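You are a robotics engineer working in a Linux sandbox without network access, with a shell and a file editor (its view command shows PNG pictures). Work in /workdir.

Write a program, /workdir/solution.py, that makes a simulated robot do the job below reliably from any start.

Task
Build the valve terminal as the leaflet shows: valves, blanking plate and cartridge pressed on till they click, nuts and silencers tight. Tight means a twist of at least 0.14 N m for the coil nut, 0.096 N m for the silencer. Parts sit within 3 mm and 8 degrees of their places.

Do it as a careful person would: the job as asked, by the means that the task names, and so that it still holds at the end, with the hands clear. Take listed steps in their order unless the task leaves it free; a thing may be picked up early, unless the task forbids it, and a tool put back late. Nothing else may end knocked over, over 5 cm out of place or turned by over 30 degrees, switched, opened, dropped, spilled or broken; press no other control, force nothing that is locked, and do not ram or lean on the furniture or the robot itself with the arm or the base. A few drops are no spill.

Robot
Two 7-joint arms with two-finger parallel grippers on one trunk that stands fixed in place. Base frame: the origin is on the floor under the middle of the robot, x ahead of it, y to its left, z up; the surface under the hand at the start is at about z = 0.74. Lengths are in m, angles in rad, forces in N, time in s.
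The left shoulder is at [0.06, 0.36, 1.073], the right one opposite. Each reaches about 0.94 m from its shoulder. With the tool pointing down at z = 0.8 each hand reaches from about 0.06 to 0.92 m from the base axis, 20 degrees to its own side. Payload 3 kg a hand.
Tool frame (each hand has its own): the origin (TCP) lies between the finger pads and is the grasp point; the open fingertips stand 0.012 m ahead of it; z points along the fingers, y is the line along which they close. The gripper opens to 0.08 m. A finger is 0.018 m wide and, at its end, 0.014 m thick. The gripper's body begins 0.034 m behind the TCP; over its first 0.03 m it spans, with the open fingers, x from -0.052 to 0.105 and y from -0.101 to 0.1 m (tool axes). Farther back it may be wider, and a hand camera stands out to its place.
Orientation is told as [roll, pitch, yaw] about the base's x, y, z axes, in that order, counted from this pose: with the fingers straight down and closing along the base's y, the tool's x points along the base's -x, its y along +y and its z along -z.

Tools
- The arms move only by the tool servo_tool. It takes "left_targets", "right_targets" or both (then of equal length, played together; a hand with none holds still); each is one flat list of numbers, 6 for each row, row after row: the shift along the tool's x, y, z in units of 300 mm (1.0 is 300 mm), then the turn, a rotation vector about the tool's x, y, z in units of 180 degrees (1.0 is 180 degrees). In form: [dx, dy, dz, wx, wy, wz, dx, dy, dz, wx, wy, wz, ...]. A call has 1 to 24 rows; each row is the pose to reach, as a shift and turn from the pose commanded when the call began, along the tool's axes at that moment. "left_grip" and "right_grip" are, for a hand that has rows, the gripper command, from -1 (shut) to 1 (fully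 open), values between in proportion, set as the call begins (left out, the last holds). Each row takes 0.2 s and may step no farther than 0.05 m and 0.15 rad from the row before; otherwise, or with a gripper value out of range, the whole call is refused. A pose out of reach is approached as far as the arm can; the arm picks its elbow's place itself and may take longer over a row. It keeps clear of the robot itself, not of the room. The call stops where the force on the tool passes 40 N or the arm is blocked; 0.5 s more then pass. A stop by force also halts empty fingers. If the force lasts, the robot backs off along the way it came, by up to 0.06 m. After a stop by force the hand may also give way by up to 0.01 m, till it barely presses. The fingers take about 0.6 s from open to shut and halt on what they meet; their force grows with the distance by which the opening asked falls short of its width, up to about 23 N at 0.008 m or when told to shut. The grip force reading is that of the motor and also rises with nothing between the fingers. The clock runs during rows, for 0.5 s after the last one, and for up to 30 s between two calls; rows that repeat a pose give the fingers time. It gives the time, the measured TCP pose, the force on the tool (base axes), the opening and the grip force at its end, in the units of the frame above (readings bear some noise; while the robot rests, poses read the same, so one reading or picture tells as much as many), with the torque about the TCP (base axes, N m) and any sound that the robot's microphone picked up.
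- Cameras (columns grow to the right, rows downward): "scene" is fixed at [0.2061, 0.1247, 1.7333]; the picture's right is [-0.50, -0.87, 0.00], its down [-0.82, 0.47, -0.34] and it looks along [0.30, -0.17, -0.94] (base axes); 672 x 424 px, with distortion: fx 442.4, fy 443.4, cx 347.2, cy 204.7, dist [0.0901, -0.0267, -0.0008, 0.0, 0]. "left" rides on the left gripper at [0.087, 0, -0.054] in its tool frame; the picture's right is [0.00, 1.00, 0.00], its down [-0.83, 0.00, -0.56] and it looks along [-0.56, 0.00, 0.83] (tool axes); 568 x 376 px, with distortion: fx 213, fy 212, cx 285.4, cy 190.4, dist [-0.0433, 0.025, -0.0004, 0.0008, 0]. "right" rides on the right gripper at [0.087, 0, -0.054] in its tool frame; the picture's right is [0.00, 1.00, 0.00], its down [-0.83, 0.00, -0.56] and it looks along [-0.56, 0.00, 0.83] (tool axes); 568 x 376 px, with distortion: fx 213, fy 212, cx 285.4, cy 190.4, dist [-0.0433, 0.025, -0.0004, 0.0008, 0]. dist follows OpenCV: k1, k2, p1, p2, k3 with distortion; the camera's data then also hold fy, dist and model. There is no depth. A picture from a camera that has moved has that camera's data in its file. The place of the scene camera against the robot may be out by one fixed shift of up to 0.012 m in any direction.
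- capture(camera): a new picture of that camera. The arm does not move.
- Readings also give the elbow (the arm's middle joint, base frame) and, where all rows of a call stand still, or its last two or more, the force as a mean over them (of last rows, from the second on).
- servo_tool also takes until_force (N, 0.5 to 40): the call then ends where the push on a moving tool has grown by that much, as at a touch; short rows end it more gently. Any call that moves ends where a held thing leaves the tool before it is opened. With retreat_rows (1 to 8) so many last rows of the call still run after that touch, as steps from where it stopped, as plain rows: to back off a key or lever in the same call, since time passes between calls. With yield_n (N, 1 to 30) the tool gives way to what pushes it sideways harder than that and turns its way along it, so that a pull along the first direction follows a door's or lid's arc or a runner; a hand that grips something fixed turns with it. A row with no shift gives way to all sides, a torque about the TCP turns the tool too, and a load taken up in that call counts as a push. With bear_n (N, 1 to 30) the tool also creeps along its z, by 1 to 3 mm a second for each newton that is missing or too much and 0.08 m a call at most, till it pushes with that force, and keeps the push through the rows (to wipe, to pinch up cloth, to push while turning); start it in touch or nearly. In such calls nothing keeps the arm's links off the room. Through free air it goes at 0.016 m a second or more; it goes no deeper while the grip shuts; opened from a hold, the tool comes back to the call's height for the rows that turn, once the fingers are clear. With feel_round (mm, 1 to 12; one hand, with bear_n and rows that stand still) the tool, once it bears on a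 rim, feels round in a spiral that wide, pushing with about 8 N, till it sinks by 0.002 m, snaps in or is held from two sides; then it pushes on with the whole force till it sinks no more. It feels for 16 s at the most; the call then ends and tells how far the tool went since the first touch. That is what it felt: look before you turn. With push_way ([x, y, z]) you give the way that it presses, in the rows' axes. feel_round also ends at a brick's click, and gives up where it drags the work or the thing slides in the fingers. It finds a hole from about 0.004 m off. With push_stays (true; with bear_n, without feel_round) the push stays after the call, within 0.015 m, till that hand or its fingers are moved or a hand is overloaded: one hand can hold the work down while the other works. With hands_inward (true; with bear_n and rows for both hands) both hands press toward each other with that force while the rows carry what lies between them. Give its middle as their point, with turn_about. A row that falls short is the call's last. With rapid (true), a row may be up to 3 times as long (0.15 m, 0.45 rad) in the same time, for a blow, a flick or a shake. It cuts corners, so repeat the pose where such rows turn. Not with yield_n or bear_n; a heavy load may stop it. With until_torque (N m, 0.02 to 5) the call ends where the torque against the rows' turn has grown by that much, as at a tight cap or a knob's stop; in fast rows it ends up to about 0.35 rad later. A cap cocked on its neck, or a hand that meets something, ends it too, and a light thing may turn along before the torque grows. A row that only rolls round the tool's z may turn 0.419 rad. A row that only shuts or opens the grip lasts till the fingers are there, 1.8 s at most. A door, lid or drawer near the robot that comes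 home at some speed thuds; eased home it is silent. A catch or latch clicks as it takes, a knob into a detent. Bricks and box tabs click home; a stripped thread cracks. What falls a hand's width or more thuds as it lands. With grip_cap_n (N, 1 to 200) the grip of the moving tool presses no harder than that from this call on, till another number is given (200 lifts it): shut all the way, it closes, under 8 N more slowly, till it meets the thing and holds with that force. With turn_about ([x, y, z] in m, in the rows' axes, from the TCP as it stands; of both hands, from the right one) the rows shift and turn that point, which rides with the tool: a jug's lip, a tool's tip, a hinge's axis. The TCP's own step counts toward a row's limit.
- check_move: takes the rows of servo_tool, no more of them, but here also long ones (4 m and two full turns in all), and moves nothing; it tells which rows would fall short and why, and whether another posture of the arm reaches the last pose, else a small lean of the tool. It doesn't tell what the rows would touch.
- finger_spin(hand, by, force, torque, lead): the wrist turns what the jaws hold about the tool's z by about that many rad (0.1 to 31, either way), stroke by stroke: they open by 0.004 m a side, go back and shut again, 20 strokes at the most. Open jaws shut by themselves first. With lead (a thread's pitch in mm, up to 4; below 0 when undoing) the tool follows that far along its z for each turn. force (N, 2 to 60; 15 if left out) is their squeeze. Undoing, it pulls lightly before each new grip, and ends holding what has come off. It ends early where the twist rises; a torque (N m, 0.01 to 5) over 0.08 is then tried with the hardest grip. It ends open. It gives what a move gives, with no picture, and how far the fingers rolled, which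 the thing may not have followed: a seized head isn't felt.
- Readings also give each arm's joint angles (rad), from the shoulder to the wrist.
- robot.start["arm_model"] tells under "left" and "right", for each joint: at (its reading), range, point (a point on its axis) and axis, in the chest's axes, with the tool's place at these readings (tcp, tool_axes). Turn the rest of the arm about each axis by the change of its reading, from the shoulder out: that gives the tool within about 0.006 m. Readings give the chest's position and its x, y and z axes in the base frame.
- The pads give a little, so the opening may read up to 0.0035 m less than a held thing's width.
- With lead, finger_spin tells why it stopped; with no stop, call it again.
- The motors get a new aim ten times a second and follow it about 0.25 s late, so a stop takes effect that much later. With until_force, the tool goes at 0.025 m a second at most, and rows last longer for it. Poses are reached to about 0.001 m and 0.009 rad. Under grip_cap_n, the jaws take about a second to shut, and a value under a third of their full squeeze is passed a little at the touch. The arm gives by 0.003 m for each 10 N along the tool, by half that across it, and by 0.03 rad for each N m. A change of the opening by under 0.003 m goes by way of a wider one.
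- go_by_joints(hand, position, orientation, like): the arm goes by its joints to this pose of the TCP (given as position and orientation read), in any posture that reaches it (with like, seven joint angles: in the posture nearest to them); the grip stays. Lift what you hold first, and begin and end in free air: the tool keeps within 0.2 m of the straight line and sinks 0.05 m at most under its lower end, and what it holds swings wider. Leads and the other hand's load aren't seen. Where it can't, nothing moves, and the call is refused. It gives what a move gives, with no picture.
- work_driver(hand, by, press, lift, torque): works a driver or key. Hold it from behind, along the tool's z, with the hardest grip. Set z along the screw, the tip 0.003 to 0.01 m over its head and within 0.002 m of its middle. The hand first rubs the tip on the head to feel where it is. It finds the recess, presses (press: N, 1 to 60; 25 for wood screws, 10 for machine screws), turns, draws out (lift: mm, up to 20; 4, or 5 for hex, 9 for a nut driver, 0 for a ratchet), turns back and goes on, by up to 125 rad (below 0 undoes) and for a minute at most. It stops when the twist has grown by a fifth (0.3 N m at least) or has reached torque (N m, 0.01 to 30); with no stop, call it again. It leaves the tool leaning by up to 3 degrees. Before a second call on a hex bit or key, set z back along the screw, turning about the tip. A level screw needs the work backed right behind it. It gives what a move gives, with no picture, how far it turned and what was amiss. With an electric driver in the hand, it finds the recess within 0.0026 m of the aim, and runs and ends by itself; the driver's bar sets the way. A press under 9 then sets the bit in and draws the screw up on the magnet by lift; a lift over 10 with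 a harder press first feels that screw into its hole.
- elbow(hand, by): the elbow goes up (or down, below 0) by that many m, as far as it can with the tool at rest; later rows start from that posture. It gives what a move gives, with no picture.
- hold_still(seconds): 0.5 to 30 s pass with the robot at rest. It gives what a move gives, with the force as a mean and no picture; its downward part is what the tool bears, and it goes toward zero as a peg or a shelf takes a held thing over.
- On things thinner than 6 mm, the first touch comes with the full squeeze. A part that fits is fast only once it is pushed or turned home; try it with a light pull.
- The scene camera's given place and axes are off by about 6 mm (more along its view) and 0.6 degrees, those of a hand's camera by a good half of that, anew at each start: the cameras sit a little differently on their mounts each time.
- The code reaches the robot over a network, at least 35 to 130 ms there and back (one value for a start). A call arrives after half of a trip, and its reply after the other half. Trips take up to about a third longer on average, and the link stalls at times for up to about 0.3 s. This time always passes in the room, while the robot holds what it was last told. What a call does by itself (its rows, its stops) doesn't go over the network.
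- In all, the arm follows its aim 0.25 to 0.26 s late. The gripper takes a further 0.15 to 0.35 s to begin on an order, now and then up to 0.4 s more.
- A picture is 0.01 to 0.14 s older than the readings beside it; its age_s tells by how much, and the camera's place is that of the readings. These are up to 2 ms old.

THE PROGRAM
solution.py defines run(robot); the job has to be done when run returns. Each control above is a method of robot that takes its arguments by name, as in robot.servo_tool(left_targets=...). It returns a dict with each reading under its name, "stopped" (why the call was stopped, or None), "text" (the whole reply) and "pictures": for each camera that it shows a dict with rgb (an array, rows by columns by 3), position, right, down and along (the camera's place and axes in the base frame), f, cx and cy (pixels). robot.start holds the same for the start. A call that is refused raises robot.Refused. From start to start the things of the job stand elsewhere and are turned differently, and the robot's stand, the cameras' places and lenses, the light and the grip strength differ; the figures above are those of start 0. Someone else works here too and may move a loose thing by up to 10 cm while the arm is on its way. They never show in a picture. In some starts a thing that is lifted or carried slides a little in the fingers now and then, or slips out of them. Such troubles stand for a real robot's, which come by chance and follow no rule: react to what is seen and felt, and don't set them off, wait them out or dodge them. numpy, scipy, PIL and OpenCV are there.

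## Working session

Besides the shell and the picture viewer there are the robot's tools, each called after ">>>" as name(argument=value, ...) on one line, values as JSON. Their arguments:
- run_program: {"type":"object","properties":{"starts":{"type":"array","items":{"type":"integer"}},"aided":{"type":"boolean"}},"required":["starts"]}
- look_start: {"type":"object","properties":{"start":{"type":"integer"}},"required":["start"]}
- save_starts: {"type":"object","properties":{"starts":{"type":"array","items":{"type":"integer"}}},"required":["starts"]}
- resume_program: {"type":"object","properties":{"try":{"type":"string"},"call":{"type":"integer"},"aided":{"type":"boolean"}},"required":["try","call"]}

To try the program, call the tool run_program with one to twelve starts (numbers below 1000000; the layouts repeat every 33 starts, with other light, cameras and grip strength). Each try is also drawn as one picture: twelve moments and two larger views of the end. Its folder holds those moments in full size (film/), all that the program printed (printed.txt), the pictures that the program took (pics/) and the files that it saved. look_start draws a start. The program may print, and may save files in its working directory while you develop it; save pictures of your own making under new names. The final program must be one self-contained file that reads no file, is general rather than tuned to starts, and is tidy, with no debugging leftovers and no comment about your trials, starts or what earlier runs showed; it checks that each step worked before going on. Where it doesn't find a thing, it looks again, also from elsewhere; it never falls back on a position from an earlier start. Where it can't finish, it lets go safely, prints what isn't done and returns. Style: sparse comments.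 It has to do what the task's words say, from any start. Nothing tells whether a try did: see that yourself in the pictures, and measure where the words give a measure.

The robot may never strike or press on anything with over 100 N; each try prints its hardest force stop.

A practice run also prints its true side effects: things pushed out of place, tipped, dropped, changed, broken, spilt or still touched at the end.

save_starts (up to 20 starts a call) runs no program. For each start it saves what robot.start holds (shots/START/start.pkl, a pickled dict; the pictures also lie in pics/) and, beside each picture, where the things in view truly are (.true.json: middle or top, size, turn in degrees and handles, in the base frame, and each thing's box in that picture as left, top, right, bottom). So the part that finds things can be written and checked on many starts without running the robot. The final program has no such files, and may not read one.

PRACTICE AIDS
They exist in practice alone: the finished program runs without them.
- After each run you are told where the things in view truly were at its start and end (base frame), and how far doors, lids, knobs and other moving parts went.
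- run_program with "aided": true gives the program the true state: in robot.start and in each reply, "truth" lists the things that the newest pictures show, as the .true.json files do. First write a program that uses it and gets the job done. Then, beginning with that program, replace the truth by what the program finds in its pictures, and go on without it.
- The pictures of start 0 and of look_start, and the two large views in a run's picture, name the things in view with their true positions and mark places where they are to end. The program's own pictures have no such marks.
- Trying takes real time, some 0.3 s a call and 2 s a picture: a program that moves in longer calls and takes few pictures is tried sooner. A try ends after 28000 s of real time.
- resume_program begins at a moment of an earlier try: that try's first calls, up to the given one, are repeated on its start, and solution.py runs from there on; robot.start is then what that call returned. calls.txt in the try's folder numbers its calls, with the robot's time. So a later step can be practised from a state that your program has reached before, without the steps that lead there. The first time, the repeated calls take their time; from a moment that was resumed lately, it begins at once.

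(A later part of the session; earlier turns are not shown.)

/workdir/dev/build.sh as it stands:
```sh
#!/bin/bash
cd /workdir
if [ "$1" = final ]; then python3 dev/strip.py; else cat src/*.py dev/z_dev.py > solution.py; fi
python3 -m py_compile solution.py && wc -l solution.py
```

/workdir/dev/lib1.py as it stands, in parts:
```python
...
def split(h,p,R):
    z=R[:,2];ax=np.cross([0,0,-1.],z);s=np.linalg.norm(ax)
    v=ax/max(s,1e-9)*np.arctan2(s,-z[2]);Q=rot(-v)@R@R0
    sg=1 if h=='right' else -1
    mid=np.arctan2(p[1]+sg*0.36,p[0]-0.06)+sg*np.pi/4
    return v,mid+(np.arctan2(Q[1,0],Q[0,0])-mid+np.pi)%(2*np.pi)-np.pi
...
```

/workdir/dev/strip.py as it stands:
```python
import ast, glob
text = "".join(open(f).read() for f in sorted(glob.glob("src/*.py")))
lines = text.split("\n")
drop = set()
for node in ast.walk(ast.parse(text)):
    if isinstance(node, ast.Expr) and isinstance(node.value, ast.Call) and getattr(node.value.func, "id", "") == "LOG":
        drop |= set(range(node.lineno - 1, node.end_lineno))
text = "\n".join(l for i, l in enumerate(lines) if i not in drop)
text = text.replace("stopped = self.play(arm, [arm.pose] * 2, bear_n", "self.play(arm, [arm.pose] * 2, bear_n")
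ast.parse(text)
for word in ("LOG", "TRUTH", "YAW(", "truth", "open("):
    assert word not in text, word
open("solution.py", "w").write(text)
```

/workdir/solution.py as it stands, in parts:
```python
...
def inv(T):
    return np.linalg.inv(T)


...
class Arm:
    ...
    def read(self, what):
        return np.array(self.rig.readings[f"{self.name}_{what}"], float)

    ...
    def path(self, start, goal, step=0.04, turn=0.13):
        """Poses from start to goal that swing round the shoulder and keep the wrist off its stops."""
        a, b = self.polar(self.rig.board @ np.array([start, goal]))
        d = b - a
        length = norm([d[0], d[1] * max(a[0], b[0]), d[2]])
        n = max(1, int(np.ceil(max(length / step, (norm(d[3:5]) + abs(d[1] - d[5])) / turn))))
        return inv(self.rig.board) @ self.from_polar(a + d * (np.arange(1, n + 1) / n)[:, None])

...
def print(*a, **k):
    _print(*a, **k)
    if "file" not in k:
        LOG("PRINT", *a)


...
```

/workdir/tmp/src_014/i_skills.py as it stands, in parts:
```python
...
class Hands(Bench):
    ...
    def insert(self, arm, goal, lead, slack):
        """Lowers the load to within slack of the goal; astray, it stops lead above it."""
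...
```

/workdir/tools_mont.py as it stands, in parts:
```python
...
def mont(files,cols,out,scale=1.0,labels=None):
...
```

>>> run_program(starts=[1035,1041,1043,1044,1045,1046,1048,1050,1051,1052,1054,1055], aided=true)

```text
start 1035: the program ran to its end; ended at 1245 s after 738 calls; force stops 1, the hardest at 40 N; side effects: none; picture: runs/023_start1035/film.png
truly, at the start (base frame, m): solenoid coil middle [0.539, 0.076, 0.764], turned -137.0 degrees; solenoid coil middle [0.729, -0.204, 0.764], turned 35.0 degrees; solenoid coil middle [0.647, -0.232, 0.764], turned 171.0 degrees; red valve middle [0.718, 0.264, 0.781], turned 7.0 degrees; yellow valve middle [0.429, 0.126, 0.778], turned 115.0 degrees; green valve middle [0.493, -0.073, 0.781], turned 137.0 degrees; coil nut middle [0.756, -0.025, 0.754], turned -17.0 degrees; coil nut middle [0.446, 0.231, 0.754], turned -134.0 degrees; coil nut middle [0.418, -0.074, 0.746], turned 25.0 degrees; blanking plate middle [0.752, 0.205, 0.756], turned -61.0 degrees; silencer middle [0.564, 0.308, 0.759], turned -112.0 degrees; silencer middle [0.45, -0.132, 0.766], turned -149.0 degrees; supply cartridge middle [0.467, 0.05, 0.763], turned -81.0 degrees; valve manifold middle [0.641, 0.01, 0.77], turned -90.0 degrees; valve kit board middle [0.606, 0.01, 0.748], turned -90.0 degrees; lab shirt middle [0.557, 0.491, 0.79]
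truly, at the end (base frame, m): solenoid coil middle [0.676, 0.085, 0.826], turned -91.0 degrees; solenoid coil middle [0.676, -0.015, 0.826], turned -92.0 degrees; solenoid coil middle [0.676, 0.034, 0.826], turned -91.0 degrees; red valve middle [0.663, 0.085, 0.819], turned -92.0 degrees; yellow valve middle [0.663, 0.035, 0.819], turned -91.0 degrees; green valve middle [0.663, -0.015, 0.819], turned -92.0 degrees; coil nut middle [0.669, 0.035, 0.848], turned 43.0 degrees; coil nut middle [0.669, 0.085, 0.848], turned -25.0 degrees; coil nut middle [0.669, -0.015, 0.848], turned 69.0 degrees; blanking plate middle [0.663, -0.065, 0.795], turned -90.0 degrees; silencer middle [0.608, -0.052, 0.798], turned 108.0 degrees; silencer middle [0.608, 0.072, 0.798], turned 8.0 degrees; supply cartridge middle [0.608, 0.01, 0.795], turned -95.0 degrees; lab shirt middle [0.557, 0.491, 0.79]; folded lab shirt middle [0.605, -0.444, 0.769], turned -89.0 degrees; lab shirt middle [0.777, 0.492, 0.79]
Mishap: the fingers missed the coil nut.
The valve terminal is built.
sim 1244 s, cpu 114 s, 738 calls

start 1041: the program ran to its end; ended at 1271 s after 785 calls; force stops 0; side effects: none; picture: runs/023_start1041/film.png
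truly, at the start (base frame, m): solenoid coil middle [0.485, 0.056, 0.763], turned -135.0 degrees; solenoid coil middle [0.568, -0.175, 0.764], turned 133.0 degrees; solenoid coil middle [0.464, -0.081, 0.753], turned 85.0 degrees; red valve middle [0.529, 0.117, 0.781], turned -88.0 degrees; yellow valve middle [0.623, 0.141, 0.781], turned -169.0 degrees; green valve middle [0.699, 0.1, 0.781], turned -118.0 degrees; coil nut middle [0.773, 0.13, 0.754], turned 12.0 degrees; coil nut middle [0.721, 0.16, 0.754], turned 84.0 degrees; coil nut middle [0.637, 0.075, 0.754], turned 70.0 degrees; blanking plate middle [0.472, -0.007, 0.748], turned 167.0 degrees; silencer middle [0.593, -0.102, 0.766], turned 92.0 degrees; silencer middle [0.742, -0.321, 0.766], turned -166.0 degrees; supply cartridge middle [0.714, -0.286, 0.763], turned -73.0 degrees; lab shirt middle [0.607, 0.391, 0.79]; valve manifold middle [0.691, -0.09, 0.77], turned -90.0 degrees; wash basket middle [0.721, 0.385, 0.77], turned 90.0 degrees
truly, at the end (base frame, m): solenoid coil middle [0.726, -0.066, 0.826], turned -94.0 degrees; solenoid coil middle [0.726, -0.015, 0.826], turned -94.0 degrees; solenoid coil middle [0.726, -0.115, 0.826], turned -92.0 degrees; red valve middle [0.713, -0.015, 0.819], turned -92.0 degrees; yellow valve middle [0.713, -0.065, 0.819], turned -92.0 degrees; green valve middle [0.713, -0.115, 0.819], turned -92.0 degrees; coil nut middle [0.719, -0.115, 0.848], turned -30.0 degrees; coil nut middle [0.719, -0.065, 0.848], turned 60.0 degrees; coil nut middle [0.719, -0.015, 0.848], turned -162.0 degrees; blanking plate middle [0.713, -0.165, 0.795], turned -91.0 degrees; silencer middle [0.658, -0.028, 0.798], turned 106.0 degrees; silencer middle [0.658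, -0.152, 0.798], turned -90.0 degrees; supply cartridge middle [0.658, -0.09, 0.795], turned -50.0 degrees; lab shirt middle [0.607, 0.391, 0.79]; folded lab shirt middle [0.655, -0.544, 0.769], turned -89.0 degrees; wash basket middle [0.721, 0.385, 0.77], turned 90.0 degrees
Mishap: something is in the way to the blanking plate.
The valve terminal is built.
sim 1271 s, cpu 103 s, 785 calls

start 1043: the program ran to its end; ended at 1209 s after 695 calls; force stops 0; side effects: none; picture: runs/023_start1043/film.png
truly, at the start (base frame, m): solenoid coil middle [0.795, -0.144, 0.764], turned -165.0 degrees; solenoid coil middle [0.482, -0.254, 0.762], turned -95.0 degrees; solenoid coil middle [0.567, -0.266, 0.764], turned 145.0 degrees; red valve middle [0.658, 0.17, 0.781], turned 93.0 degrees; yellow valve middle [0.601, 0.075, 0.781], turned -94.0 degrees; green valve middle [0.79, 0.014, 0.781], turned 155.0 degrees; coil nut middle [0.589, 0.004, 0.754], turned -176.0 degrees; coil nut middle [0.476, -0.148, 0.746], turned -71.0 degrees; coil nut middle [0.57, -0.212, 0.754], turned 11.0 degrees; blanking plate middle [0.747, 0.121, 0.756], turned 117.0 degrees; silencer middle [0.52, -0.034, 0.766], turned -10.0 degrees; silencer middle [0.531, -0.111, 0.766], turned -88.0 degrees; supply cartridge middle [0.608, -0.151, 0.763], turned 171.0 degrees; lab shirt middle [0.607, 0.391, 0.79]; valve manifold middle [0.691, -0.09, 0.77], turned -90.0 degrees; valve kit board middle [0.656, -0.09, 0.748], turned -90.0 degrees
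truly, at the end (base frame, m): solenoid coil middle [0.726, -0.065, 0.826], turned -95.0 degrees; solenoid coil middle [0.726, -0.116, 0.826], turned -94.0 degrees; solenoid coil middle [0.725, -0.015, 0.826], turned -92.0 degrees; red valve middle [0.713, -0.015, 0.819], turned -92.0 degrees; yellow valve middle [0.713, -0.065, 0.819], turned -92.0 degrees; green valve middle [0.713, -0.115, 0.819], turned -92.0 degrees; coil nut middle [0.719, -0.065, 0.848], turned -16.0 degrees; coil nut middle [0.719, -0.115, 0.848], turned -65.0 degrees; coil nut middle [0.719, -0.015, 0.848], turned 153.0 degrees; blanking plate middle [0.713, -0.165, 0.795], turned -91.0 degrees; silencer middle [0.658, -0.152, 0.798], turned -37.0 degrees; silencer middle [0.658, -0.028, 0.798], turned 128.0 degrees; supply cartridge middle [0.658, -0.09, 0.795], turned 170.0 degrees; lab shirt middle [0.607, 0.391, 0.79]; folded lab shirt middle [0.655, -0.544, 0.769], turned -89.0 degrees; wash basket middle [0.721, 0.385, 0.77], turned 90.0 degrees
The valve terminal is built.
sim 1209 s, cpu 88 s, 695 calls

start 1044: the program ran to its end; ended at 1247 s after 696 calls; force stops 0; side effects: none; picture: runs/023_start1044/film.png
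truly, at the start (base frame, m): solenoid coil middle [0.557, 0.144, 0.764], turned 170.0 degrees; solenoid coil middle [0.534, -0.163, 0.763], turned -141.0 degrees; solenoid coil middle [0.681, -0.198, 0.764], turned 77.0 degrees; red valve middle [0.647, 0.111, 0.781], turned 159.0 degrees; yellow valve middle [0.625, -0.065, 0.781], turned 118.0 degrees; green valve middle [0.833, -0.019, 0.781], turned -16.0 degrees; coil nut middle [0.514, -0.026, 0.746], turned -68.0 degrees; coil nut middle [0.862, -0.086, 0.754], turned -167.0 degrees; coil nut middle [0.651, 0.044, 0.754], turned 140.0 degrees; blanking plate middle [0.839, 0.275, 0.756], turned 161.0 degrees; silencer middle [0.679, 0.184, 0.766], turned -16.0 degrees; silencer middle [0.552, -0.097, 0.766], turned 146.0 degrees; supply cartridge middle [0.858, -0.201, 0.763], turned -38.0 degrees; folded lab shirt middle [0.705, -0.444, 0.769], turned -89.0 degrees; folded lab shirt middle [0.722, -0.439, 0.749], turned -91.0 degrees; lab shirt middle [0.657, 0.491, 0.79]
truly, at the end (base frame, m): solenoid coil middle [0.775, 0.085, 0.826], turned -93.0 degrees; solenoid coil middle [0.776, -0.015, 0.826], turned -90.0 degrees; solenoid coil middle [0.775, 0.035, 0.826], turned -92.0 degrees; red valve middle [0.763, 0.085, 0.819], turned -92.0 degrees; yellow valve middle [0.763, 0.035, 0.819], turned -92.0 degrees; green valve middle [0.763, -0.015, 0.819], turned -92.0 degrees; coil nut middle [0.769, 0.035, 0.848], turned -25.0 degrees; coil nut middle [0.769, -0.015, 0.848], turned -159.0 degrees; coil nut middle [0.769, 0.085, 0.848], turned -147.0 degrees; blanking plate middle [0.763, -0.065, 0.795], turned -90.0 degrees; silencer middle [0.708, -0.052, 0.798], turned 94.0 degrees; silencer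 middle [0.708, 0.072, 0.798], turned 92.0 degrees; supply cartridge middle [0.708, 0.01, 0.795], turned -14.0 degrees; lab shirt middle [0.657, 0.491, 0.79]; folded lab shirt middle [0.705, -0.444, 0.769], turned -89.0 degrees; folded lab shirt middle [0.722, -0.439, 0.749], turned -91.0 degrees
The valve terminal is built.
sim 1247 s, cpu 106 s, 696 calls

start 1045: the program ran to its end; ended at 1347 s after 855 calls; force stops 0; side effects: none; picture: runs/023_start1045/film.png
truly, at the start (base frame, m): solenoid coil middle [0.578, -0.307, 0.764], turned 174.0 degrees; solenoid coil middle [0.466, -0.307, 0.764], turned -90.0 degrees; solenoid coil middle [0.534, -0.111, 0.764], turned 131.0 degrees; red valve middle [0.467, 0.203, 0.778], turned -37.0 degrees; yellow valve middle [0.454, 0.094, 0.781], turned 35.0 degrees; green valve middle [0.651, 0.183, 0.781], turned -65.0 degrees; coil nut middle [0.421, 0.036, 0.746], turned 114.0 degrees; coil nut middle [0.418, -0.07, 0.746], turned -36.0 degrees; coil nut middle [0.713, 0.12, 0.754], turned 70.0 degrees; blanking plate middle [0.646, 0.118, 0.756], turned 108.0 degrees; silencer middle [0.556, 0.2, 0.759], turned -9.0 degrees; silencer middle [0.696, -0.302, 0.766], turned 79.0 degrees; supply cartridge middle [0.728, -0.201, 0.763], turned -150.0 degrees; lab shirt middle [0.557, 0.391, 0.79]; wash basket middle [0.671, 0.385, 0.77], turned 90.0 degrees; valve manifold middle [0.641, -0.09, 0.77], turned -90.0 degrees
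truly, at the end (base frame, m): solenoid coil middle [0.675, -0.016, 0.826], turned -92.0 degrees; solenoid coil middle [0.676, -0.066, 0.826], turned -92.0 degrees; solenoid coil middle [0.676, -0.115, 0.826], turned -91.0 degrees; red valve middle [0.663, -0.015, 0.819], turned -92.0 degrees; yellow valve middle [0.663, -0.065, 0.819], turned -92.0 degrees; green valve middle [0.663, -0.115, 0.819], turned -92.0 degrees; coil nut middle [0.669, -0.065, 0.848], turned 147.0 degrees; coil nut middle [0.669, -0.015, 0.848], turned 177.0 degrees; coil nut middle [0.669, -0.115, 0.848], turned 76.0 degrees; blanking plate middle [0.663, -0.165, 0.795], turned -90.0 degrees; silencer middle [0.608, -0.152, 0.798], turned -35.0 degrees; silencer middle [0.608, -0.028, 0.798], turned 137.0 degrees; supply cartridge middle [0.608, -0.09, 0.795], turned -148.0 degrees; lab shirt middle [0.557, 0.391, 0.79]; folded lab shirt middle [0.605, -0.544, 0.769], turned -89.0 degrees; lab shirt middle [0.777, 0.392, 0.79]
The valve terminal is built.
sim 1347 s, cpu 97 s, 855 calls

start 1046: the program ran to its end; ended at 1300 s after 760 calls; force stops 2, the hardest at 40 N; side effects: none; picture: runs/023_start1046/film.png
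truly, at the start (base frame, m): solenoid coil middle [0.423, 0.05, 0.759], turned 177.0 degrees; solenoid coil middle [0.707, -0.264, 0.764], turned -115.0 degrees; solenoid coil middle [0.451, -0.173, 0.764], turned -142.0 degrees; red valve middle [0.649, 0.161, 0.781], turned 134.0 degrees; yellow valve middle [0.496, 0.1, 0.781], turned 150.0 degrees; green valve middle [0.428, 0.132, 0.778], turned 74.0 degrees; coil nut middle [0.736, 0.206, 0.754], turned 124.0 degrees; coil nut middle [0.748, -0.019, 0.754], turned 99.0 degrees; coil nut middle [0.615, -0.247, 0.754], turned 42.0 degrees; blanking plate middle [0.753, -0.069, 0.756], turned -45.0 degrees; silencer middle [0.619, 0.221, 0.766], turned 75.0 degrees; silencer middle [0.444, -0.026, 0.766], turned 41.0 degrees; supply cartridge middle [0.447, -0.225, 0.763], turned 3.0 degrees; lab shirt middle [0.557, 0.441, 0.79]; wash basket middle [0.671, 0.435, 0.77], turned 90.0 degrees; lab shirt middle [0.777, 0.442, 0.79]
truly, at the end (base frame, m): solenoid coil middle [0.675, -0.065, 0.826], turned -92.0 degrees; solenoid coil middle [0.675, -0.015, 0.826], turned -92.0 degrees; solenoid coil middle [0.676, 0.035, 0.826], turned -92.0 degrees; red valve middle [0.663, 0.035, 0.819], turned -92.0 degrees; yellow valve middle [0.663, -0.015, 0.819], turned -92.0 degrees; green valve middle [0.663, -0.065, 0.819], turned -92.0 degrees; coil nut middle [0.669, -0.065, 0.848], turned -93.0 degrees; coil nut middle [0.669, 0.035, 0.848], turned -54.0 degrees; coil nut middle [0.669, -0.015, 0.848], turned -45.0 degrees; blanking plate middle [0.663, -0.115, 0.795], turned -90.0 degrees; silencer middle [0.608, -0.101, 0.798], turned -18.0 degrees; silencer middle [0.608, 0.023, 0.798], turned 36.0 degrees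; supply cartridge middle [0.608, -0.039, 0.795], turned 20.0 degrees; lab shirt middle [0.557, 0.441, 0.79]; folded lab shirt middle [0.605, -0.494, 0.769], turned -89.0 degrees; lab shirt middle [0.777, 0.442, 0.79]
The valve terminal is built.
sim 1300 s, cpu 99 s, 760 calls

start 1048: the program ran to its end; ended at 1342 s after 810 calls; force stops 0; side effects: none; picture: runs/023_start1048/film.png
truly, at the start (base frame, m): solenoid coil middle [0.601, -0.169, 0.764], turned -123.0 degrees; solenoid coil middle [0.552, -0.225, 0.764], turned -82.0 degrees; solenoid coil middle [0.57, -0.101, 0.764], turned -57.0 degrees; red valve middle [0.623, 0.167, 0.781], turned -178.0 degrees; yellow valve middle [0.5, 0.212, 0.781], turned 47.0 degrees; green valve middle [0.563, 0.036, 0.781], turned 0.0 degrees; coil nut middle [0.774, 0.246, 0.754], turned 21.0 degrees; coil nut middle [0.613, -0.223, 0.754], turned 24.0 degrees; coil nut middle [0.699, 0.268, 0.754], turned 138.0 degrees; blanking plate middle [0.568, 0.183, 0.756], turned -83.0 degrees; silencer middle [0.783, 0.114, 0.766], turned -95.0 degrees; silencer middle [0.6, -0.029, 0.766], turned 53.0 degrees; supply cartridge middle [0.52, -0.155, 0.763], turned 115.0 degrees; valve manifold middle [0.691, 0.01, 0.77], turned -90.0 degrees; lab shirt middle [0.607, 0.491, 0.79]; valve kit board middle [0.656, 0.01, 0.748], turned -90.0 degrees
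truly, at the end (base frame, m): solenoid coil middle [0.726, 0.085, 0.826], turned -92.0 degrees; solenoid coil middle [0.725, -0.016, 0.826], turned -93.0 degrees; solenoid coil middle [0.726, 0.034, 0.826], turned -92.0 degrees; red valve middle [0.713, 0.085, 0.819], turned -92.0 degrees; yellow valve middle [0.713, 0.035, 0.819], turned -92.0 degrees; green valve middle [0.713, -0.015, 0.819], turned -92.0 degrees; coil nut middle [0.719, 0.035, 0.848], turned -123.0 degrees; coil nut middle [0.719, 0.085, 0.848], turned -40.0 degrees; coil nut middle [0.719, -0.015, 0.848], turned 114.0 degrees; blanking plate middle [0.713, -0.065, 0.795], turned -90.0 degrees; silencer middle [0.658, 0.072, 0.798], turned -54.0 degrees; silencer middle [0.658, -0.052, 0.798], turned 57.0 degrees; supply cartridge middle [0.658, 0.01, 0.795], turned 122.0 degrees; lab shirt middle [0.607, 0.491, 0.79]; folded lab shirt middle [0.655, -0.444, 0.769], turned -89.0 degrees; folded lab shirt middle [0.672, -0.439, 0.749], turned -91.0 degrees
The valve terminal is built.
sim 1342 s, cpu 106 s, 810 calls

start 1050: the program ran to its end; ended at 1046 s after 619 calls; force stops 0; side effects: none; picture: runs/023_start1050/film.png
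truly, at the start (base frame, m): solenoid coil middle [0.438, -0.203, 0.764], turned 83.0 degrees; solenoid coil middle [0.564, -0.326, 0.764], turned -112.0 degrees; solenoid coil middle [0.659, -0.307, 0.764], turned 69.0 degrees; red valve middle [0.37, 0.007, 0.773], turned -166.0 degrees; yellow valve middle [0.483, -0.006, 0.781], turned -4.0 degrees; green valve middle [0.438, 0.18, 0.781], turned -137.0 degrees; coil nut middle [0.492, -0.088, 0.754], turned -128.0 degrees; coil nut middle [0.37, 0.126, 0.746], turned 144.0 degrees; coil nut middle [0.413, -0.254, 0.754], turned 31.0 degrees; blanking plate middle [0.413, 0.072, 0.756], turned -111.0 degrees; silencer middle [0.562, 0.135, 0.766], turned 74.0 degrees; silencer middle [0.496, -0.167, 0.766], turned -47.0 degrees; supply cartridge middle [0.393, -0.136, 0.763], turned -45.0 degrees; folded lab shirt middle [0.555, -0.544, 0.769], turned -89.0 degrees; valve kit leaflet middle [0.851, -0.028, 0.873], turned -95.0 degrees; folded lab shirt middle [0.572, -0.539, 0.749], turned -91.0 degrees
truly, at the end (base frame, m): solenoid coil middle [0.625, -0.015, 0.826], turned -92.0 degrees; solenoid coil middle [0.626, -0.066, 0.826], turned -93.0 degrees; solenoid coil middle [0.626, -0.115, 0.826], turned -94.0 degrees; red valve middle [0.613, -0.015, 0.819], turned -92.0 degrees; yellow valve middle [0.613, -0.065, 0.819], turned -92.0 degrees; green valve middle [0.613, -0.115, 0.819], turned -92.0 degrees; coil nut middle [0.619, -0.065, 0.848], turned 88.0 degrees; coil nut middle [0.619, -0.115, 0.848], turned 161.0 degrees; coil nut middle [0.619, -0.015, 0.848], turned -119.0 degrees; blanking plate middle [0.613, -0.165, 0.795], turned -91.0 degrees; silencer middle [0.558, -0.152, 0.798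], turned 16.0 degrees; silencer middle [0.558, -0.028, 0.798], turned 135.0 degrees; supply cartridge middle [0.558, -0.09, 0.795], turned -51.0 degrees; lab shirt middle [0.727, 0.391, 0.79]; lab shirt middle [0.507, 0.391, 0.79]; folded lab shirt middle [0.555, -0.544, 0.769], turned -89.0 degrees
The valve terminal is built.
sim 1046 s, cpu 81 s, 619 calls

start 1051: the program ran to its end; ended at 1225 s after 682 calls; force stops 0; side effects: none; picture: runs/023_start1051/film.png
truly, at the start (base frame, m): solenoid coil middle [0.534, -0.179, 0.764], turned 86.0 degrees; solenoid coil middle [0.523, -0.108, 0.764], turned 146.0 degrees; solenoid coil middle [0.487, 0.027, 0.764], turned -10.0 degrees; red valve middle [0.545, 0.263, 0.781], turned -178.0 degrees; yellow valve middle [0.414, 0.056, 0.775], turned 14.0 degrees; green valve middle [0.424, 0.115, 0.777], turned 74.0 degrees; coil nut middle [0.537, -0.025, 0.754], turned -168.0 degrees; coil nut middle [0.412, 0.183, 0.746], turned -56.0 degrees; coil nut middle [0.413, -0.064, 0.746], turned -13.0 degrees; blanking plate middle [0.706, 0.256, 0.756], turned -74.0 degrees; silencer middle [0.621, 0.186, 0.766], turned -128.0 degrees; silencer middle [0.419, -0.144, 0.759], turned 90.0 degrees; supply cartridge middle [0.741, -0.007, 0.763], turned 18.0 degrees; folded lab shirt middle [0.605, -0.444, 0.769], turned -89.0 degrees; folded lab shirt middle [0.622, -0.439, 0.749], turned -91.0 degrees; lab shirt middle [0.557, 0.491, 0.79]
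truly, at the end (base frame, m): solenoid coil middle [0.676, -0.015, 0.826], turned -94.0 degrees; solenoid coil middle [0.676, 0.085, 0.826], turned -92.0 degrees; solenoid coil middle [0.676, 0.035, 0.826], turned -92.0 degrees; red valve middle [0.663, 0.085, 0.819], turned -92.0 degrees; yellow valve middle [0.663, 0.035, 0.819], turned -92.0 degrees; green valve middle [0.663, -0.015, 0.819], turned -92.0 degrees; coil nut middle [0.669, 0.035, 0.848], turned -8.0 degrees; coil nut middle [0.669, -0.015, 0.848], turned 131.0 degrees; coil nut middle [0.669, 0.085, 0.848], turned -3.0 degrees; blanking plate middle [0.663, -0.065, 0.795], turned -90.0 degrees; silencer middle [0.608, -0.052, 0.798], turned -12.0 degrees; silencer middle [0.608, 0.072, 0.798], turned 115.0 degrees; supply cartridge middle [0.608, 0.01, 0.795], turned -76.0 degrees; lab shirt middle [0.557, 0.491, 0.79]; folded lab shirt middle [0.605, -0.444, 0.769], turned -89.0 degrees; lab shirt middle [0.777, 0.492, 0.79]
The valve terminal is built.
sim 1225 s, cpu 105 s, 682 calls

start 1052: the program ran to its end; ended at 1228 s after 775 calls; force stops 0; side effects: none; picture: runs/023_start1052/film.png
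truly, at the start (base frame, m): solenoid coil middle [0.497, 0.139, 0.764], turned 102.0 degrees; solenoid coil middle [0.408, -0.272, 0.764], turned -130.0 degrees; solenoid coil middle [0.631, -0.248, 0.764], turned -52.0 degrees; red valve middle [0.642, 0.198, 0.781], turned -90.0 degrees; yellow valve middle [0.408, 0.182, 0.781], turned -27.0 degrees; green valve middle [0.705, 0.204, 0.781], turned 160.0 degrees; coil nut middle [0.365, -0.194, 0.746], turned -29.0 degrees; coil nut middle [0.505, 0.057, 0.754], turned -115.0 degrees; coil nut middle [0.406, -0.058, 0.754], turned 140.0 degrees; blanking plate middle [0.453, 0.248, 0.755], turned -10.0 degrees; silencer middle [0.364, -0.013, 0.759], turned -178.0 degrees; silencer middle [0.705, 0.076, 0.766], turned 5.0 degrees; supply cartridge middle [0.696, -0.08, 0.763], turned -116.0 degrees; lab shirt middle [0.727, 0.442, 0.79]; valve manifold middle [0.591, -0.04, 0.77], turned -90.0 degrees; lab shirt middle [0.507, 0.441, 0.79]
truly, at the end (base frame, m): solenoid coil middle [0.626, -0.066, 0.826], turned -92.0 degrees; solenoid coil middle [0.627, 0.034, 0.826], turned -92.0 degrees; solenoid coil middle [0.627, -0.015, 0.826], turned -93.0 degrees; red valve middle [0.614, 0.035, 0.819], turned -92.0 degrees; yellow valve middle [0.613, -0.015, 0.819], turned -92.0 degrees; green valve middle [0.613, -0.065, 0.819], turned -92.0 degrees; coil nut middle [0.619, -0.015, 0.848], turned -174.0 degrees; coil nut middle [0.619, -0.065, 0.848], turned 84.0 degrees; coil nut middle [0.62, 0.035, 0.848], turned -172.0 degrees; blanking plate middle [0.613, -0.115, 0.795], turned -90.0 degrees; silencer middle [0.559, 0.022, 0.798], turned 59.0 degrees; silencer middle [0.558, -0.102, 0.798], turned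 15.0 degrees; supply cartridge middle [0.558, -0.04, 0.795], turned -13.0 degrees; lab shirt middle [0.727, 0.442, 0.79]; lab shirt middle [0.507, 0.441, 0.79]; folded lab shirt middle [0.555, -0.494, 0.769], turned -89.0 degrees
The valve terminal is built.
sim 1228 s, cpu 82 s, 775 calls

start 1054: the program ran to its end; ended at 1243 s after 766 calls; force stops 0; side effects: none; picture: runs/023_start1054/film.png
truly, at the start (base frame, m): solenoid coil middle [0.635, -0.159, 0.764], turned -166.0 degrees; solenoid coil middle [0.476, -0.065, 0.76], turned 126.0 degrees; solenoid coil middle [0.497, -0.211, 0.764], turned -129.0 degrees; red valve middle [0.591, -0.034, 0.781], turned 101.0 degrees; yellow valve middle [0.495, -0.002, 0.781], turned -52.0 degrees; green valve middle [0.795, 0.117, 0.781], turned -65.0 degrees; coil nut middle [0.667, 0.228, 0.754], turned 55.0 degrees; coil nut middle [0.566, 0.221, 0.754], turned -142.0 degrees; coil nut middle [0.733, -0.207, 0.754], turned 168.0 degrees; blanking plate middle [0.505, 0.222, 0.756], turned 23.0 degrees; silencer middle [0.8, -0.047, 0.766], turned -54.0 degrees; silencer middle [0.795, 0.181, 0.766], turned -113.0 degrees; supply cartridge middle [0.548, -0.116, 0.763], turned -47.0 degrees; lab shirt middle [0.607, 0.491, 0.79]; wash basket middle [0.721, 0.485, 0.77], turned 90.0 degrees; valve manifold middle [0.691, 0.01, 0.77], turned -90.0 degrees
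truly, at the end (base frame, m): solenoid coil middle [0.726, 0.034, 0.826], turned -94.0 degrees; solenoid coil middle [0.726, -0.015, 0.826], turned -91.0 degrees; solenoid coil middle [0.727, 0.084, 0.826], turned -93.0 degrees; red valve middle [0.713, 0.085, 0.819], turned -92.0 degrees; yellow valve middle [0.713, 0.035, 0.819], turned -92.0 degrees; green valve middle [0.713, -0.015, 0.819], turned -92.0 degrees; coil nut middle [0.719, -0.015, 0.848], turned 61.0 degrees; coil nut middle [0.719, 0.035, 0.848], turned -31.0 degrees; coil nut middle [0.719, 0.085, 0.848], turned -120.0 degrees; blanking plate middle [0.713, -0.065, 0.795], turned -90.0 degrees; silencer middle [0.658, 0.072, 0.798], turned 57.0 degrees; silencer middle [0.658, -0.052, 0.798], turned -135.0 degrees; supply cartridge middle [0.658, 0.01, 0.795], turned -2.0 degrees; lab shirt middle [0.607, 0.491, 0.79]; folded lab shirt middle [0.655, -0.444, 0.769], turned -89.0 degrees; folded lab shirt middle [0.672, -0.439, 0.749], turned -91.0 degrees
The valve terminal is built.
sim 1243 s, cpu 87 s, 766 calls

start 1055: the program ran to its end; ended at 1193 s after 689 calls; force stops 0; side effects: none; picture: runs/023_start1055/film.png
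truly, at the start (base frame, m): solenoid coil middle [0.707, -0.156, 0.764], turned 80.0 degrees; solenoid coil middle [0.384, -0.327, 0.763], turned -33.0 degrees; solenoid coil middle [0.383, -0.11, 0.762], turned -116.0 degrees; red valve middle [0.409, -0.053, 0.781], turned 1.0 degrees; yellow valve middle [0.568, 0.102, 0.781], turned -28.0 degrees; green valve middle [0.425, 0.154, 0.778], turned -8.0 degrees; coil nut middle [0.671, 0.121, 0.754], turned 125.0 degrees; coil nut middle [0.366, -0.253, 0.746], turned -109.0 degrees; coil nut middle [0.684, -0.11, 0.754], turned 53.0 degrees; blanking plate middle [0.704, -0.215, 0.756], turned 166.0 degrees; silencer middle [0.504, -0.097, 0.766], turned -152.0 degrees; silencer middle [0.699, -0.366, 0.766], turned -132.0 degrees; supply cartridge middle [0.464, -0.239, 0.763], turned 87.0 degrees; lab shirt middle [0.727, 0.342, 0.79]; valve manifold middle [0.591, -0.14, 0.77], turned -90.0 degrees; lab shirt middle [0.507, 0.341, 0.79]
truly, at the end (base frame, m): solenoid coil middle [0.626, -0.065, 0.826], turned -92.0 degrees; solenoid coil middle [0.626, -0.165, 0.826], turned -93.0 degrees; solenoid coil middle [0.626, -0.115, 0.826], turned -93.0 degrees; red valve middle [0.613, -0.065, 0.819], turned -92.0 degrees; yellow valve middle [0.613, -0.115, 0.819], turned -92.0 degrees; green valve middle [0.613, -0.165, 0.819], turned -92.0 degrees; coil nut middle [0.619, -0.165, 0.848], turned -96.0 degrees; coil nut middle [0.619, -0.115, 0.848], turned 78.0 degrees; coil nut middle [0.619, -0.065, 0.848], turned 165.0 degrees; blanking plate middle [0.613, -0.215, 0.795], turned -90.0 degrees; silencer middle [0.558, -0.078, 0.798], turned -157.0 degrees; silencer middle [0.558, -0.202, 0.798],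 turned -98.0 degrees; supply cartridge middle [0.558, -0.14, 0.795], turned 88.0 degrees; lab shirt middle [0.727, 0.342, 0.79]; folded lab shirt middle [0.555, -0.594, 0.769], turned -89.0 degrees; lab shirt middle [0.507, 0.341, 0.79]
The valve terminal is built.
sim 1193 s, cpu 105 s, 689 calls
```

```bash
cd /workdir; dev/build.sh final; cmp solution.py tmp/final_v1.py && echo same; ls runs/022_start1035/pics | tail -130 | tr '\n' ' '; echo; cat runs/022_start1035/pics/$(ls runs/022_start1035/pics | grep json | tail -20 | head -1); cat tools_mont.py
```

```text
1800 solution.py
same
579_right.json 579_right.png 581_right.json 581_right.png 583_right.json 583_right.png 585_right.json 585_right.png 587_right.json 587_right.png 590_right.json 590_right.png 592_right.json 592_right.png 595_left.json 595_left.png 597_left.json 597_left.png 599_left.json 599_left.png 601_left.json 601_left.png 603_left.json 603_left.png 605_left.json 605_left.png 610_left.json 610_left.png 616_left.json 616_left.png 621_left.json 621_left.png 627_left.json 627_left.png 769_right.json 769_right.png 775_right.json 775_right.png 817_right.json 817_right.png 819_right.json 819_right.png 821_right.json 821_right.png 824_right.json 824_right.png 829_right.json 829_right.png 834_right.json 834_right.png 837_right.json 837_right.png 839_right.json 839_right.png 841_right.json 841_right.png 847_right.json 847_right.png 852_right.json 852_right.png 857_right.json 857_right.png 863_right.json 863_right.png 868_right.json 868_right.png 873_right.json 873_right.png 878_right.json 878_right.png 883_right.json 883_right.png 888_right.json 888_right.png 893_right.json 893_right.png 899_right.json 899_right.png 905_right.json 905_right.png 910_right.json 910_right.png 915_right.json 915_right.png 918_right.json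 918_right.png 920_right.json 920_right.png 924_left.json 924_left.png 930_left.json 930_left.png 935_left.json 935_left.png 940_right.json 940_right.png 942_right.json 942_right.png 944_right.json 944_right.png 949_right.json 949_right.png 954_right.json 954_right.png 957_right.json 957_right.png 959_right.json 959_right.png 961_right.json 961_right.png 967_right.json 967_right.png 972_right.json 972_right.png 974_right.json 974_right.png 976_right.json 976_right.png 978_right.json 978_right.png 985_right.json 985_right.png 990_right.json 990_right.png 993_right.json 993_right.png 995_right.json 995_right.png 997_right.json 997_right.png 
{"position": [0.4644, 0.0018, 0.8292], "right": [0.8671, 0.4981, -0.0081], "down": [0.199, -0.3316, 0.9221], "along": [0.4567, -0.8012, -0.3867], "f": 213.0, "cx": 285.4, "cy": 190.4, "fy": 212.0, "dist": [-0.0433, 0.025, -0.0004, 0.0008, 0], "model": "radial", "age_s": 0.048}import cv2,sys,numpy as np
def mont(files,cols,out,scale=1.0,labels=None):
    ims=[cv2.imread(f) if isinstance(f,str) else f for f in files]
    ims=[cv2.resize(i,None,fx=scale,fy=scale,interpolation=cv2.INTER_AREA if scale<1 else cv2.INTER_CUBIC) for i in ims]
    h=max(i.shape[0] for i in ims);w=max(i.shape[1] for i in ims)
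    rows=(len(ims)+cols-1)//cols
    M=np.zeros((rows*h,cols*w,3),np.uint8)
    for k,i in enumerate(ims):
        M[k//cols*h:k//cols*h+i.shape[0],k%cols*w:k%cols*w+i.shape[1]]=i
        if labels is not None: cv2.putText(M,str(labels[k]),(k%cols*w+4,k//cols*h+16),0,0.5,(0,255,255),1,cv2.LINE_AA)
    cv2.imwrite(out,M)
```

```bash
cd /workdir; for r in runs/023_start*; do echo "== $r"; grep -E "STOP|REFUSED|PRINT|doubt" $r/log.txt | grep -v "felt\|sank\|feel" | cut -c1-200; done | head -90; grep -c "did not get through" runs/02[0-3]*/printed.txt | grep -v ":0"
```

```text
== runs/023_start1035
 164  337.6 PRINT Mishap: the fingers missed the coil nut.
 496  884.3 STOP stopped in row 2 (right hand): the force on the tool passed its limit at 40 N (the readings are from after the stop); the commanded pose is now the measured one
 738 1244.5 PRINT The valve terminal is built.
 738 1244.5 PRINT sim 1244 s, cpu 114 s, 738 calls
== runs/023_start1041
  78  150.5 PRINT Mishap: something is in the way to the blanking plate.
 156  300.1 doubt coil 0.44 0.00
 785 1270.8 PRINT The valve terminal is built.
 785 1270.8 PRINT sim 1271 s, cpu 103 s, 785 calls
== runs/023_start1043
 695 1209.3 PRINT The valve terminal is built.
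 695 1209.3 PRINT sim 1209 s, cpu 88 s, 695 calls
== runs/023_start1044
 120  259.6 doubt blanking plate 0.08 1.87
 696 1246.9 PRINT The valve terminal is built.
 696 1246.9 PRINT sim 1247 s, cpu 106 s, 696 calls
== runs/023_start1045
  25   69.1 doubt red valve 0.29 0.00
 855 1347.1 PRINT The valve terminal is built.
 855 1347.1 PRINT sim 1347 s, cpu 97 s, 855 calls
== runs/023_start1046
 283  525.1 STOP stopped in row 3 (right hand): the force on the tool passed its limit at 40 N (the readings are from after the stop); the commanded pose is now the measured one
 377  693.1 STOP stopped in row 3 (right hand): the force on the tool passed its limit at 40 N (the readings are from after the stop); the commanded pose is now the measured one
 760 1299.9 PRINT The valve terminal is built.
 760 1299.9 PRINT sim 1300 s, cpu 99 s, 760 calls
== runs/023_start1048
 810 1342.4 PRINT The valve terminal is built.
 810 1342.4 PRINT sim 1342 s, cpu 106 s, 810 calls
== runs/023_start1050
 619 1046.4 PRINT The valve terminal is built.
 619 1046.4 PRINT sim 1046 s, cpu 81 s, 619 calls
== runs/023_start1051
 682 1225.0 PRINT The valve terminal is built.
 682 1225.0 PRINT sim 1225 s, cpu 105 s, 682 calls
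== runs/023_start1052
 775 1228.4 PRINT The valve terminal is built.
 775 1228.4 PRINT sim 1228 s, cpu 82 s, 775 calls
== runs/023_start1054
 146  297.4 STOP stopped in row 2 (right hand): the held thing left the tool; the commanded pose is now the measured one
 766 1243.3 PRINT The valve terminal is built.
 766 1243.3 PRINT sim 1243 s, cpu 87 s, 766 calls
== runs/023_start1055
 163  333.4 doubt coil 0.31 0.00
 689 1192.7 PRINT The valve terminal is built.
 689 1192.7 PRINT sim 1193 s, cpu 105 s, 689 calls
runs/022_start1035/printed.txt:9
```

```bash
cd /workdir; python3 - <<'EOF'
import json,glob,numpy as np,sys
sys.path.insert(0,'.')
from tools_mont import mont
ns={}; exec(open('solution.py').read().split('# ---------------------------------------------------------------- pictures')[0],ns)
fs=sorted(glob.glob('runs/022_start1035/pics/*.json'),key=lambda f:int(f.split('/')[-1].split('_')[0]))
np.set_printoptions(precision=3,suppress=True)
sel=[]
for f in fs:
    n=int(f.split('/')[-1].split('_')[0])
    if n<565: continue
    j=json.load(open(f)); C=ns['frame'](j['position'],np.transpose([j['right'],j['down'],j['along']]))
    T=C@np.linalg.inv(ns['CAMERA'])
    print(f.split('/')[-1],T[:3,3],'z',T[:3,2],'x',T[:3,0],'lean %.0f'%np.degrees(np.arccos(-T[2,2])))
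names=[579,769,775,817,819,824,829,834,837,841,847,852,857,863,905,910]
mont([glob.glob(f'runs/022_start1035/pics/{n}_*.png')[0] for n in names],4,'tmp/m1035.png',0.7,names)
EOF
```

```text
567_right.json [0.608 0.01  0.815] z [ 0.118  0.072 -0.99 ] x [-0.856 -0.499 -0.138] lean 8
576_right.json [ 0.449 -0.132  0.836] z [-0.004 -0.004 -1.   ] x [ 0.996  0.092 -0.004] lean nan
579_right.json [ 0.484 -0.14   0.938] z [-0.173  0.048 -0.984] x [-0.946  0.271  0.18 ] lean 10
581_right.json [ 0.452 -0.099  0.94 ] z [-0.011 -0.168 -0.986] x [-0.044 -0.985  0.169] lean 10
583_right.json [ 0.435 -0.159  0.905] z [ 0.168 -0.001 -0.986] x [ 0.986 -0.002  0.168] lean 10
585_right.json [ 0.601 -0.181  0.901] z [-0.002 -0.174 -0.985] x [ 0.007 -0.985  0.174] lean 10
587_right.json [ 0.72  -0.141  0.907] z [-0.173 -0.003 -0.985] x [-0.985 -0.     0.173] lean 10
590_right.json [ 0.549 -0.137  0.904] z [-0.176  0.002 -0.984] x [-0.984 -0.003  0.176] lean 10
592_right.json [ 0.601 -0.107  0.905] z [-0.003  0.172 -0.985] x [-0.003  0.985  0.172] lean 10
595_left.json [0.6   0.127 0.904] z [-0.001 -0.166 -0.986] x [ 0.005 -0.986  0.166] lean 10
597_left.json [0.548 0.162 0.906] z [-0.179 -0.004 -0.984] x [-0.984 -0.001  0.179] lean 10
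599_left.json [0.717 0.161 0.904] z [-0.169 -0.002 -0.986] x [-0.986 -0.001  0.169] lean 10
601_left.json [0.601 0.205 0.905] z [-0.001  0.173 -0.985] x [-0.007  0.985  0.173] lean 10
603_left.json [0.433 0.179 0.906] z [ 0.167 -0.005 -0.986] x [0.986 0.004 0.167] lean 10
605_left.json [0.563 0.303 0.837] z [ 0.067  0.704 -0.707] x [0.08  0.702 0.707] lean 45
610_left.json [0.55  0.218 0.829] z [ 0.606  0.352 -0.713] x [0.617 0.358 0.701] lean 44
616_left.json [0.558 0.221 0.835] z [-0.001  0.003 -1.   ] x [-0.862 -0.507 -0.   ] lean 1
621_left.json [0.608 0.072 0.83 ] z [ 0.003 -0.004 -1.   ] x [-1.    -0.002 -0.003] lean nan
627_left.json [0.608 0.074 0.818] z [-0.    -0.002 -1.   ] x [-1.    -0.008  0.   ] lean 0
769_right.json [ 0.486 -0.169  0.836] z [ 0.51  -0.524 -0.682] x [ 0.479 -0.485  0.731] lean 47
775_right.json [ 0.516 -0.163  0.831] z [ 0.273  0.481 -0.833] x [-0.415 -0.722 -0.553] lean 34
817_right.json [ 0.514 -0.16   0.847] z [ 0.322  0.377 -0.868] x [-0.568 -0.656 -0.496] lean 30
819_right.json [ 0.548 -0.169  0.937] z [-0.17   0.042 -0.985] x [-0.957  0.233  0.175] lean 10
821_right.json [ 0.517 -0.125  0.939] z [-0.008 -0.167 -0.986] x [-0.011 -0.986  0.167] lean 10
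824_right.json [ 0.511 -0.161  0.837] z [ 0.436 -0.231 -0.87 ] x [ 0.776 -0.393  0.494] lean 30
829_right.json [ 0.522 -0.15   0.828] z [ 0.488 -0.002 -0.873] x [0.873 0.001 0.488] lean 29
834_right.json [ 0.528 -0.15   0.834] z [-0.007 -0.001 -1.   ] x [ 0.748 -0.664 -0.004] lean 0
837_right.json [ 0.561 -0.138  0.939] z [-0.161 -0.051 -0.986] x [-0.935 -0.312  0.169] lean 10
839_right.json [ 0.511 -0.122  0.938] z [ 0.087 -0.146 -0.985] x [ 0.525 -0.834  0.17 ] lean 10
841_right.json [ 0.551 -0.149  0.835] z [-0.059 -0.007 -0.998] x [-0.996 -0.07   0.059] lean 3
847_right.json [ 0.524 -0.15   0.813] z [ 0.033  0.027 -0.999] x [0.831 0.555 0.042] lean 2
852_right.json [ 0.524 -0.151  0.836] z [ 0.04   0.027 -0.999] x [0.826 0.562 0.048] lean 3
857_right.json [ 0.524 -0.151  0.814] z [ 0.039  0.027 -0.999] x [0.825 0.563 0.048] lean 3
863_right.json [ 0.526 -0.15   0.836] z [ 0.04   0.028 -0.999] x [0.825 0.563 0.049] lean 3
868_right.json [ 0.524 -0.152  0.813] z [ 0.04   0.027 -0.999] x [0.824 0.564 0.049] lean 3
873_right.json [ 0.526 -0.152  0.835] z [ 0.04   0.027 -0.999] x [0.829 0.557 0.048] lean 3
878_right.json [ 0.525 -0.152  0.813] z [ 0.045  0.034 -0.998] x [0.828 0.558 0.056] lean 3
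883_right.json [ 0.525 -0.151  0.836] z [ 0.045  0.034 -0.998] x [0.829 0.557 0.056] lean 3
888_right.json [ 0.525 -0.151  0.812] z [ 0.043  0.033 -0.999] x [0.828 0.558 0.054] lean 3
893_right.json [ 0.526 -0.152  0.835] z [ 0.044  0.032 -0.998] x [0.828 0.558 0.055] lean 3
899_right.json [ 0.525 -0.152  0.813] z [ 0.042  0.032 -0.999] x [0.828 0.559 0.053] lean 3
905_right.json [ 0.527 -0.151  0.835] z [ 0.043  0.032 -0.999] x [0.828 0.559 0.053] lean 3
910_right.json [ 0.525 -0.151  0.814] z [ 0.036  0.029 -0.999] x [0.829 0.558 0.046] lean 3
915_right.json [ 0.527 -0.15   0.836] z [ 0.05   0.029 -0.998] x [0.828 0.558 0.057] lean 3
918_right.json [ 0.56  -0.14   0.938] z [-0.17  -0.037 -0.985] x [-0.952 -0.252  0.173] lean 10
920_right.json [ 0.513 -0.12   0.938] z [ 0.082 -0.154 -0.985] x [ 0.46  -0.87   0.175] lean 10
924_left.json [ 0.509 -0.16   0.838] z [ 0.601  0.387 -0.7  ] x [0.587 0.381 0.715] lean 46
930_left.json [ 0.515 -0.087  0.832] z [ 0.267 -0.479 -0.836] x [-0.42   0.723 -0.548] lean 33
935_left.json [ 0.514 -0.089  0.834] z [-0.003 -0.006 -1.   ] x [-0.131  0.991 -0.005] lean 0
940_right.json [ 0.553 -0.091  0.939] z [-0.169  0.032 -0.985] x [-0.965  0.196  0.173] lean 10
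942_right.json [ 0.511 -0.057  0.938] z [ 0.002 -0.168 -0.986] x [ 0.028 -0.985  0.168] lean 10
944_right.json [ 0.523 -0.105  0.836] z [-0.247  0.237 -0.94 ] x [ 0.67  -0.659 -0.342] lean 20
949_right.json [ 0.496 -0.041  0.799] z [ 0.788  0.003 -0.616] x [0.616 0.003 0.788] lean 52
954_right.json [ 0.503 -0.04   0.833] z [-0.009 -0.006 -1.   ] x [ 0.969  0.246 -0.01 ] lean 1
957_right.json [ 0.536 -0.028  0.939] z [-0.158 -0.063 -0.985] x [-0.918 -0.359  0.17 ] lean 10
959_right.json [ 0.487 -0.011  0.939] z [ 0.089 -0.138 -0.987] x [ 0.553 -0.817  0.164] lean 9
961_right.json [ 0.524 -0.037  0.834] z [-0.059 -0.01  -0.998] x [-0.995 -0.083  0.059] lean 3
967_right.json [ 0.513 -0.039  0.81 ] z [ 0.051  0.003 -0.999] x [0.995 0.082 0.052] lean 3
972_right.json [ 0.515 -0.038  0.835] z [ 0.063  0.004 -0.998] x [-0.994 -0.088 -0.063] lean 4
974_right.json [ 0.55  -0.034  0.936] z [-0.165 -0.031 -0.986] x [-0.97  -0.179  0.168] lean 10
976_right.json [ 0.502 -0.009  0.933] z [ 0.061 -0.153 -0.986] x [ 0.402 -0.901  0.165] lean 9
978_right.json [ 0.498 -0.042  0.837] z [ 0.777  0.097 -0.622] x [0.617 0.078 0.783] lean 52
985_right.json [ 0.51  -0.043  0.828] z [ 0.436  0.253 -0.864] x [-0.746 -0.436 -0.504] lean 30
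990_right.json [ 0.514 -0.037  0.833] z [-0.006  0.001 -1.   ] x [ 0.186 -0.983 -0.002] lean 0
993_right.json [ 0.55  -0.03   0.938] z [-0.169 -0.042 -0.985] x [-0.955 -0.241  0.174] lean 10
995_right.json [ 0.5   -0.008  0.938] z [ 0.077 -0.152 -0.985] x [ 0.451 -0.876  0.17 ] lean 10
997_right.json [ 0.514 -0.041  0.834] z [-0.003 -0.005 -1.   ] x [-0.445  0.895 -0.003] lean nan
1002_right.json [ 0.607 -0.052  0.83 ] z [ 0.006  0.007 -1.   ] x [-1.     0.005 -0.006] lean 1<stdin>:13: RuntimeWarning: invalid value encountered in arccos
```

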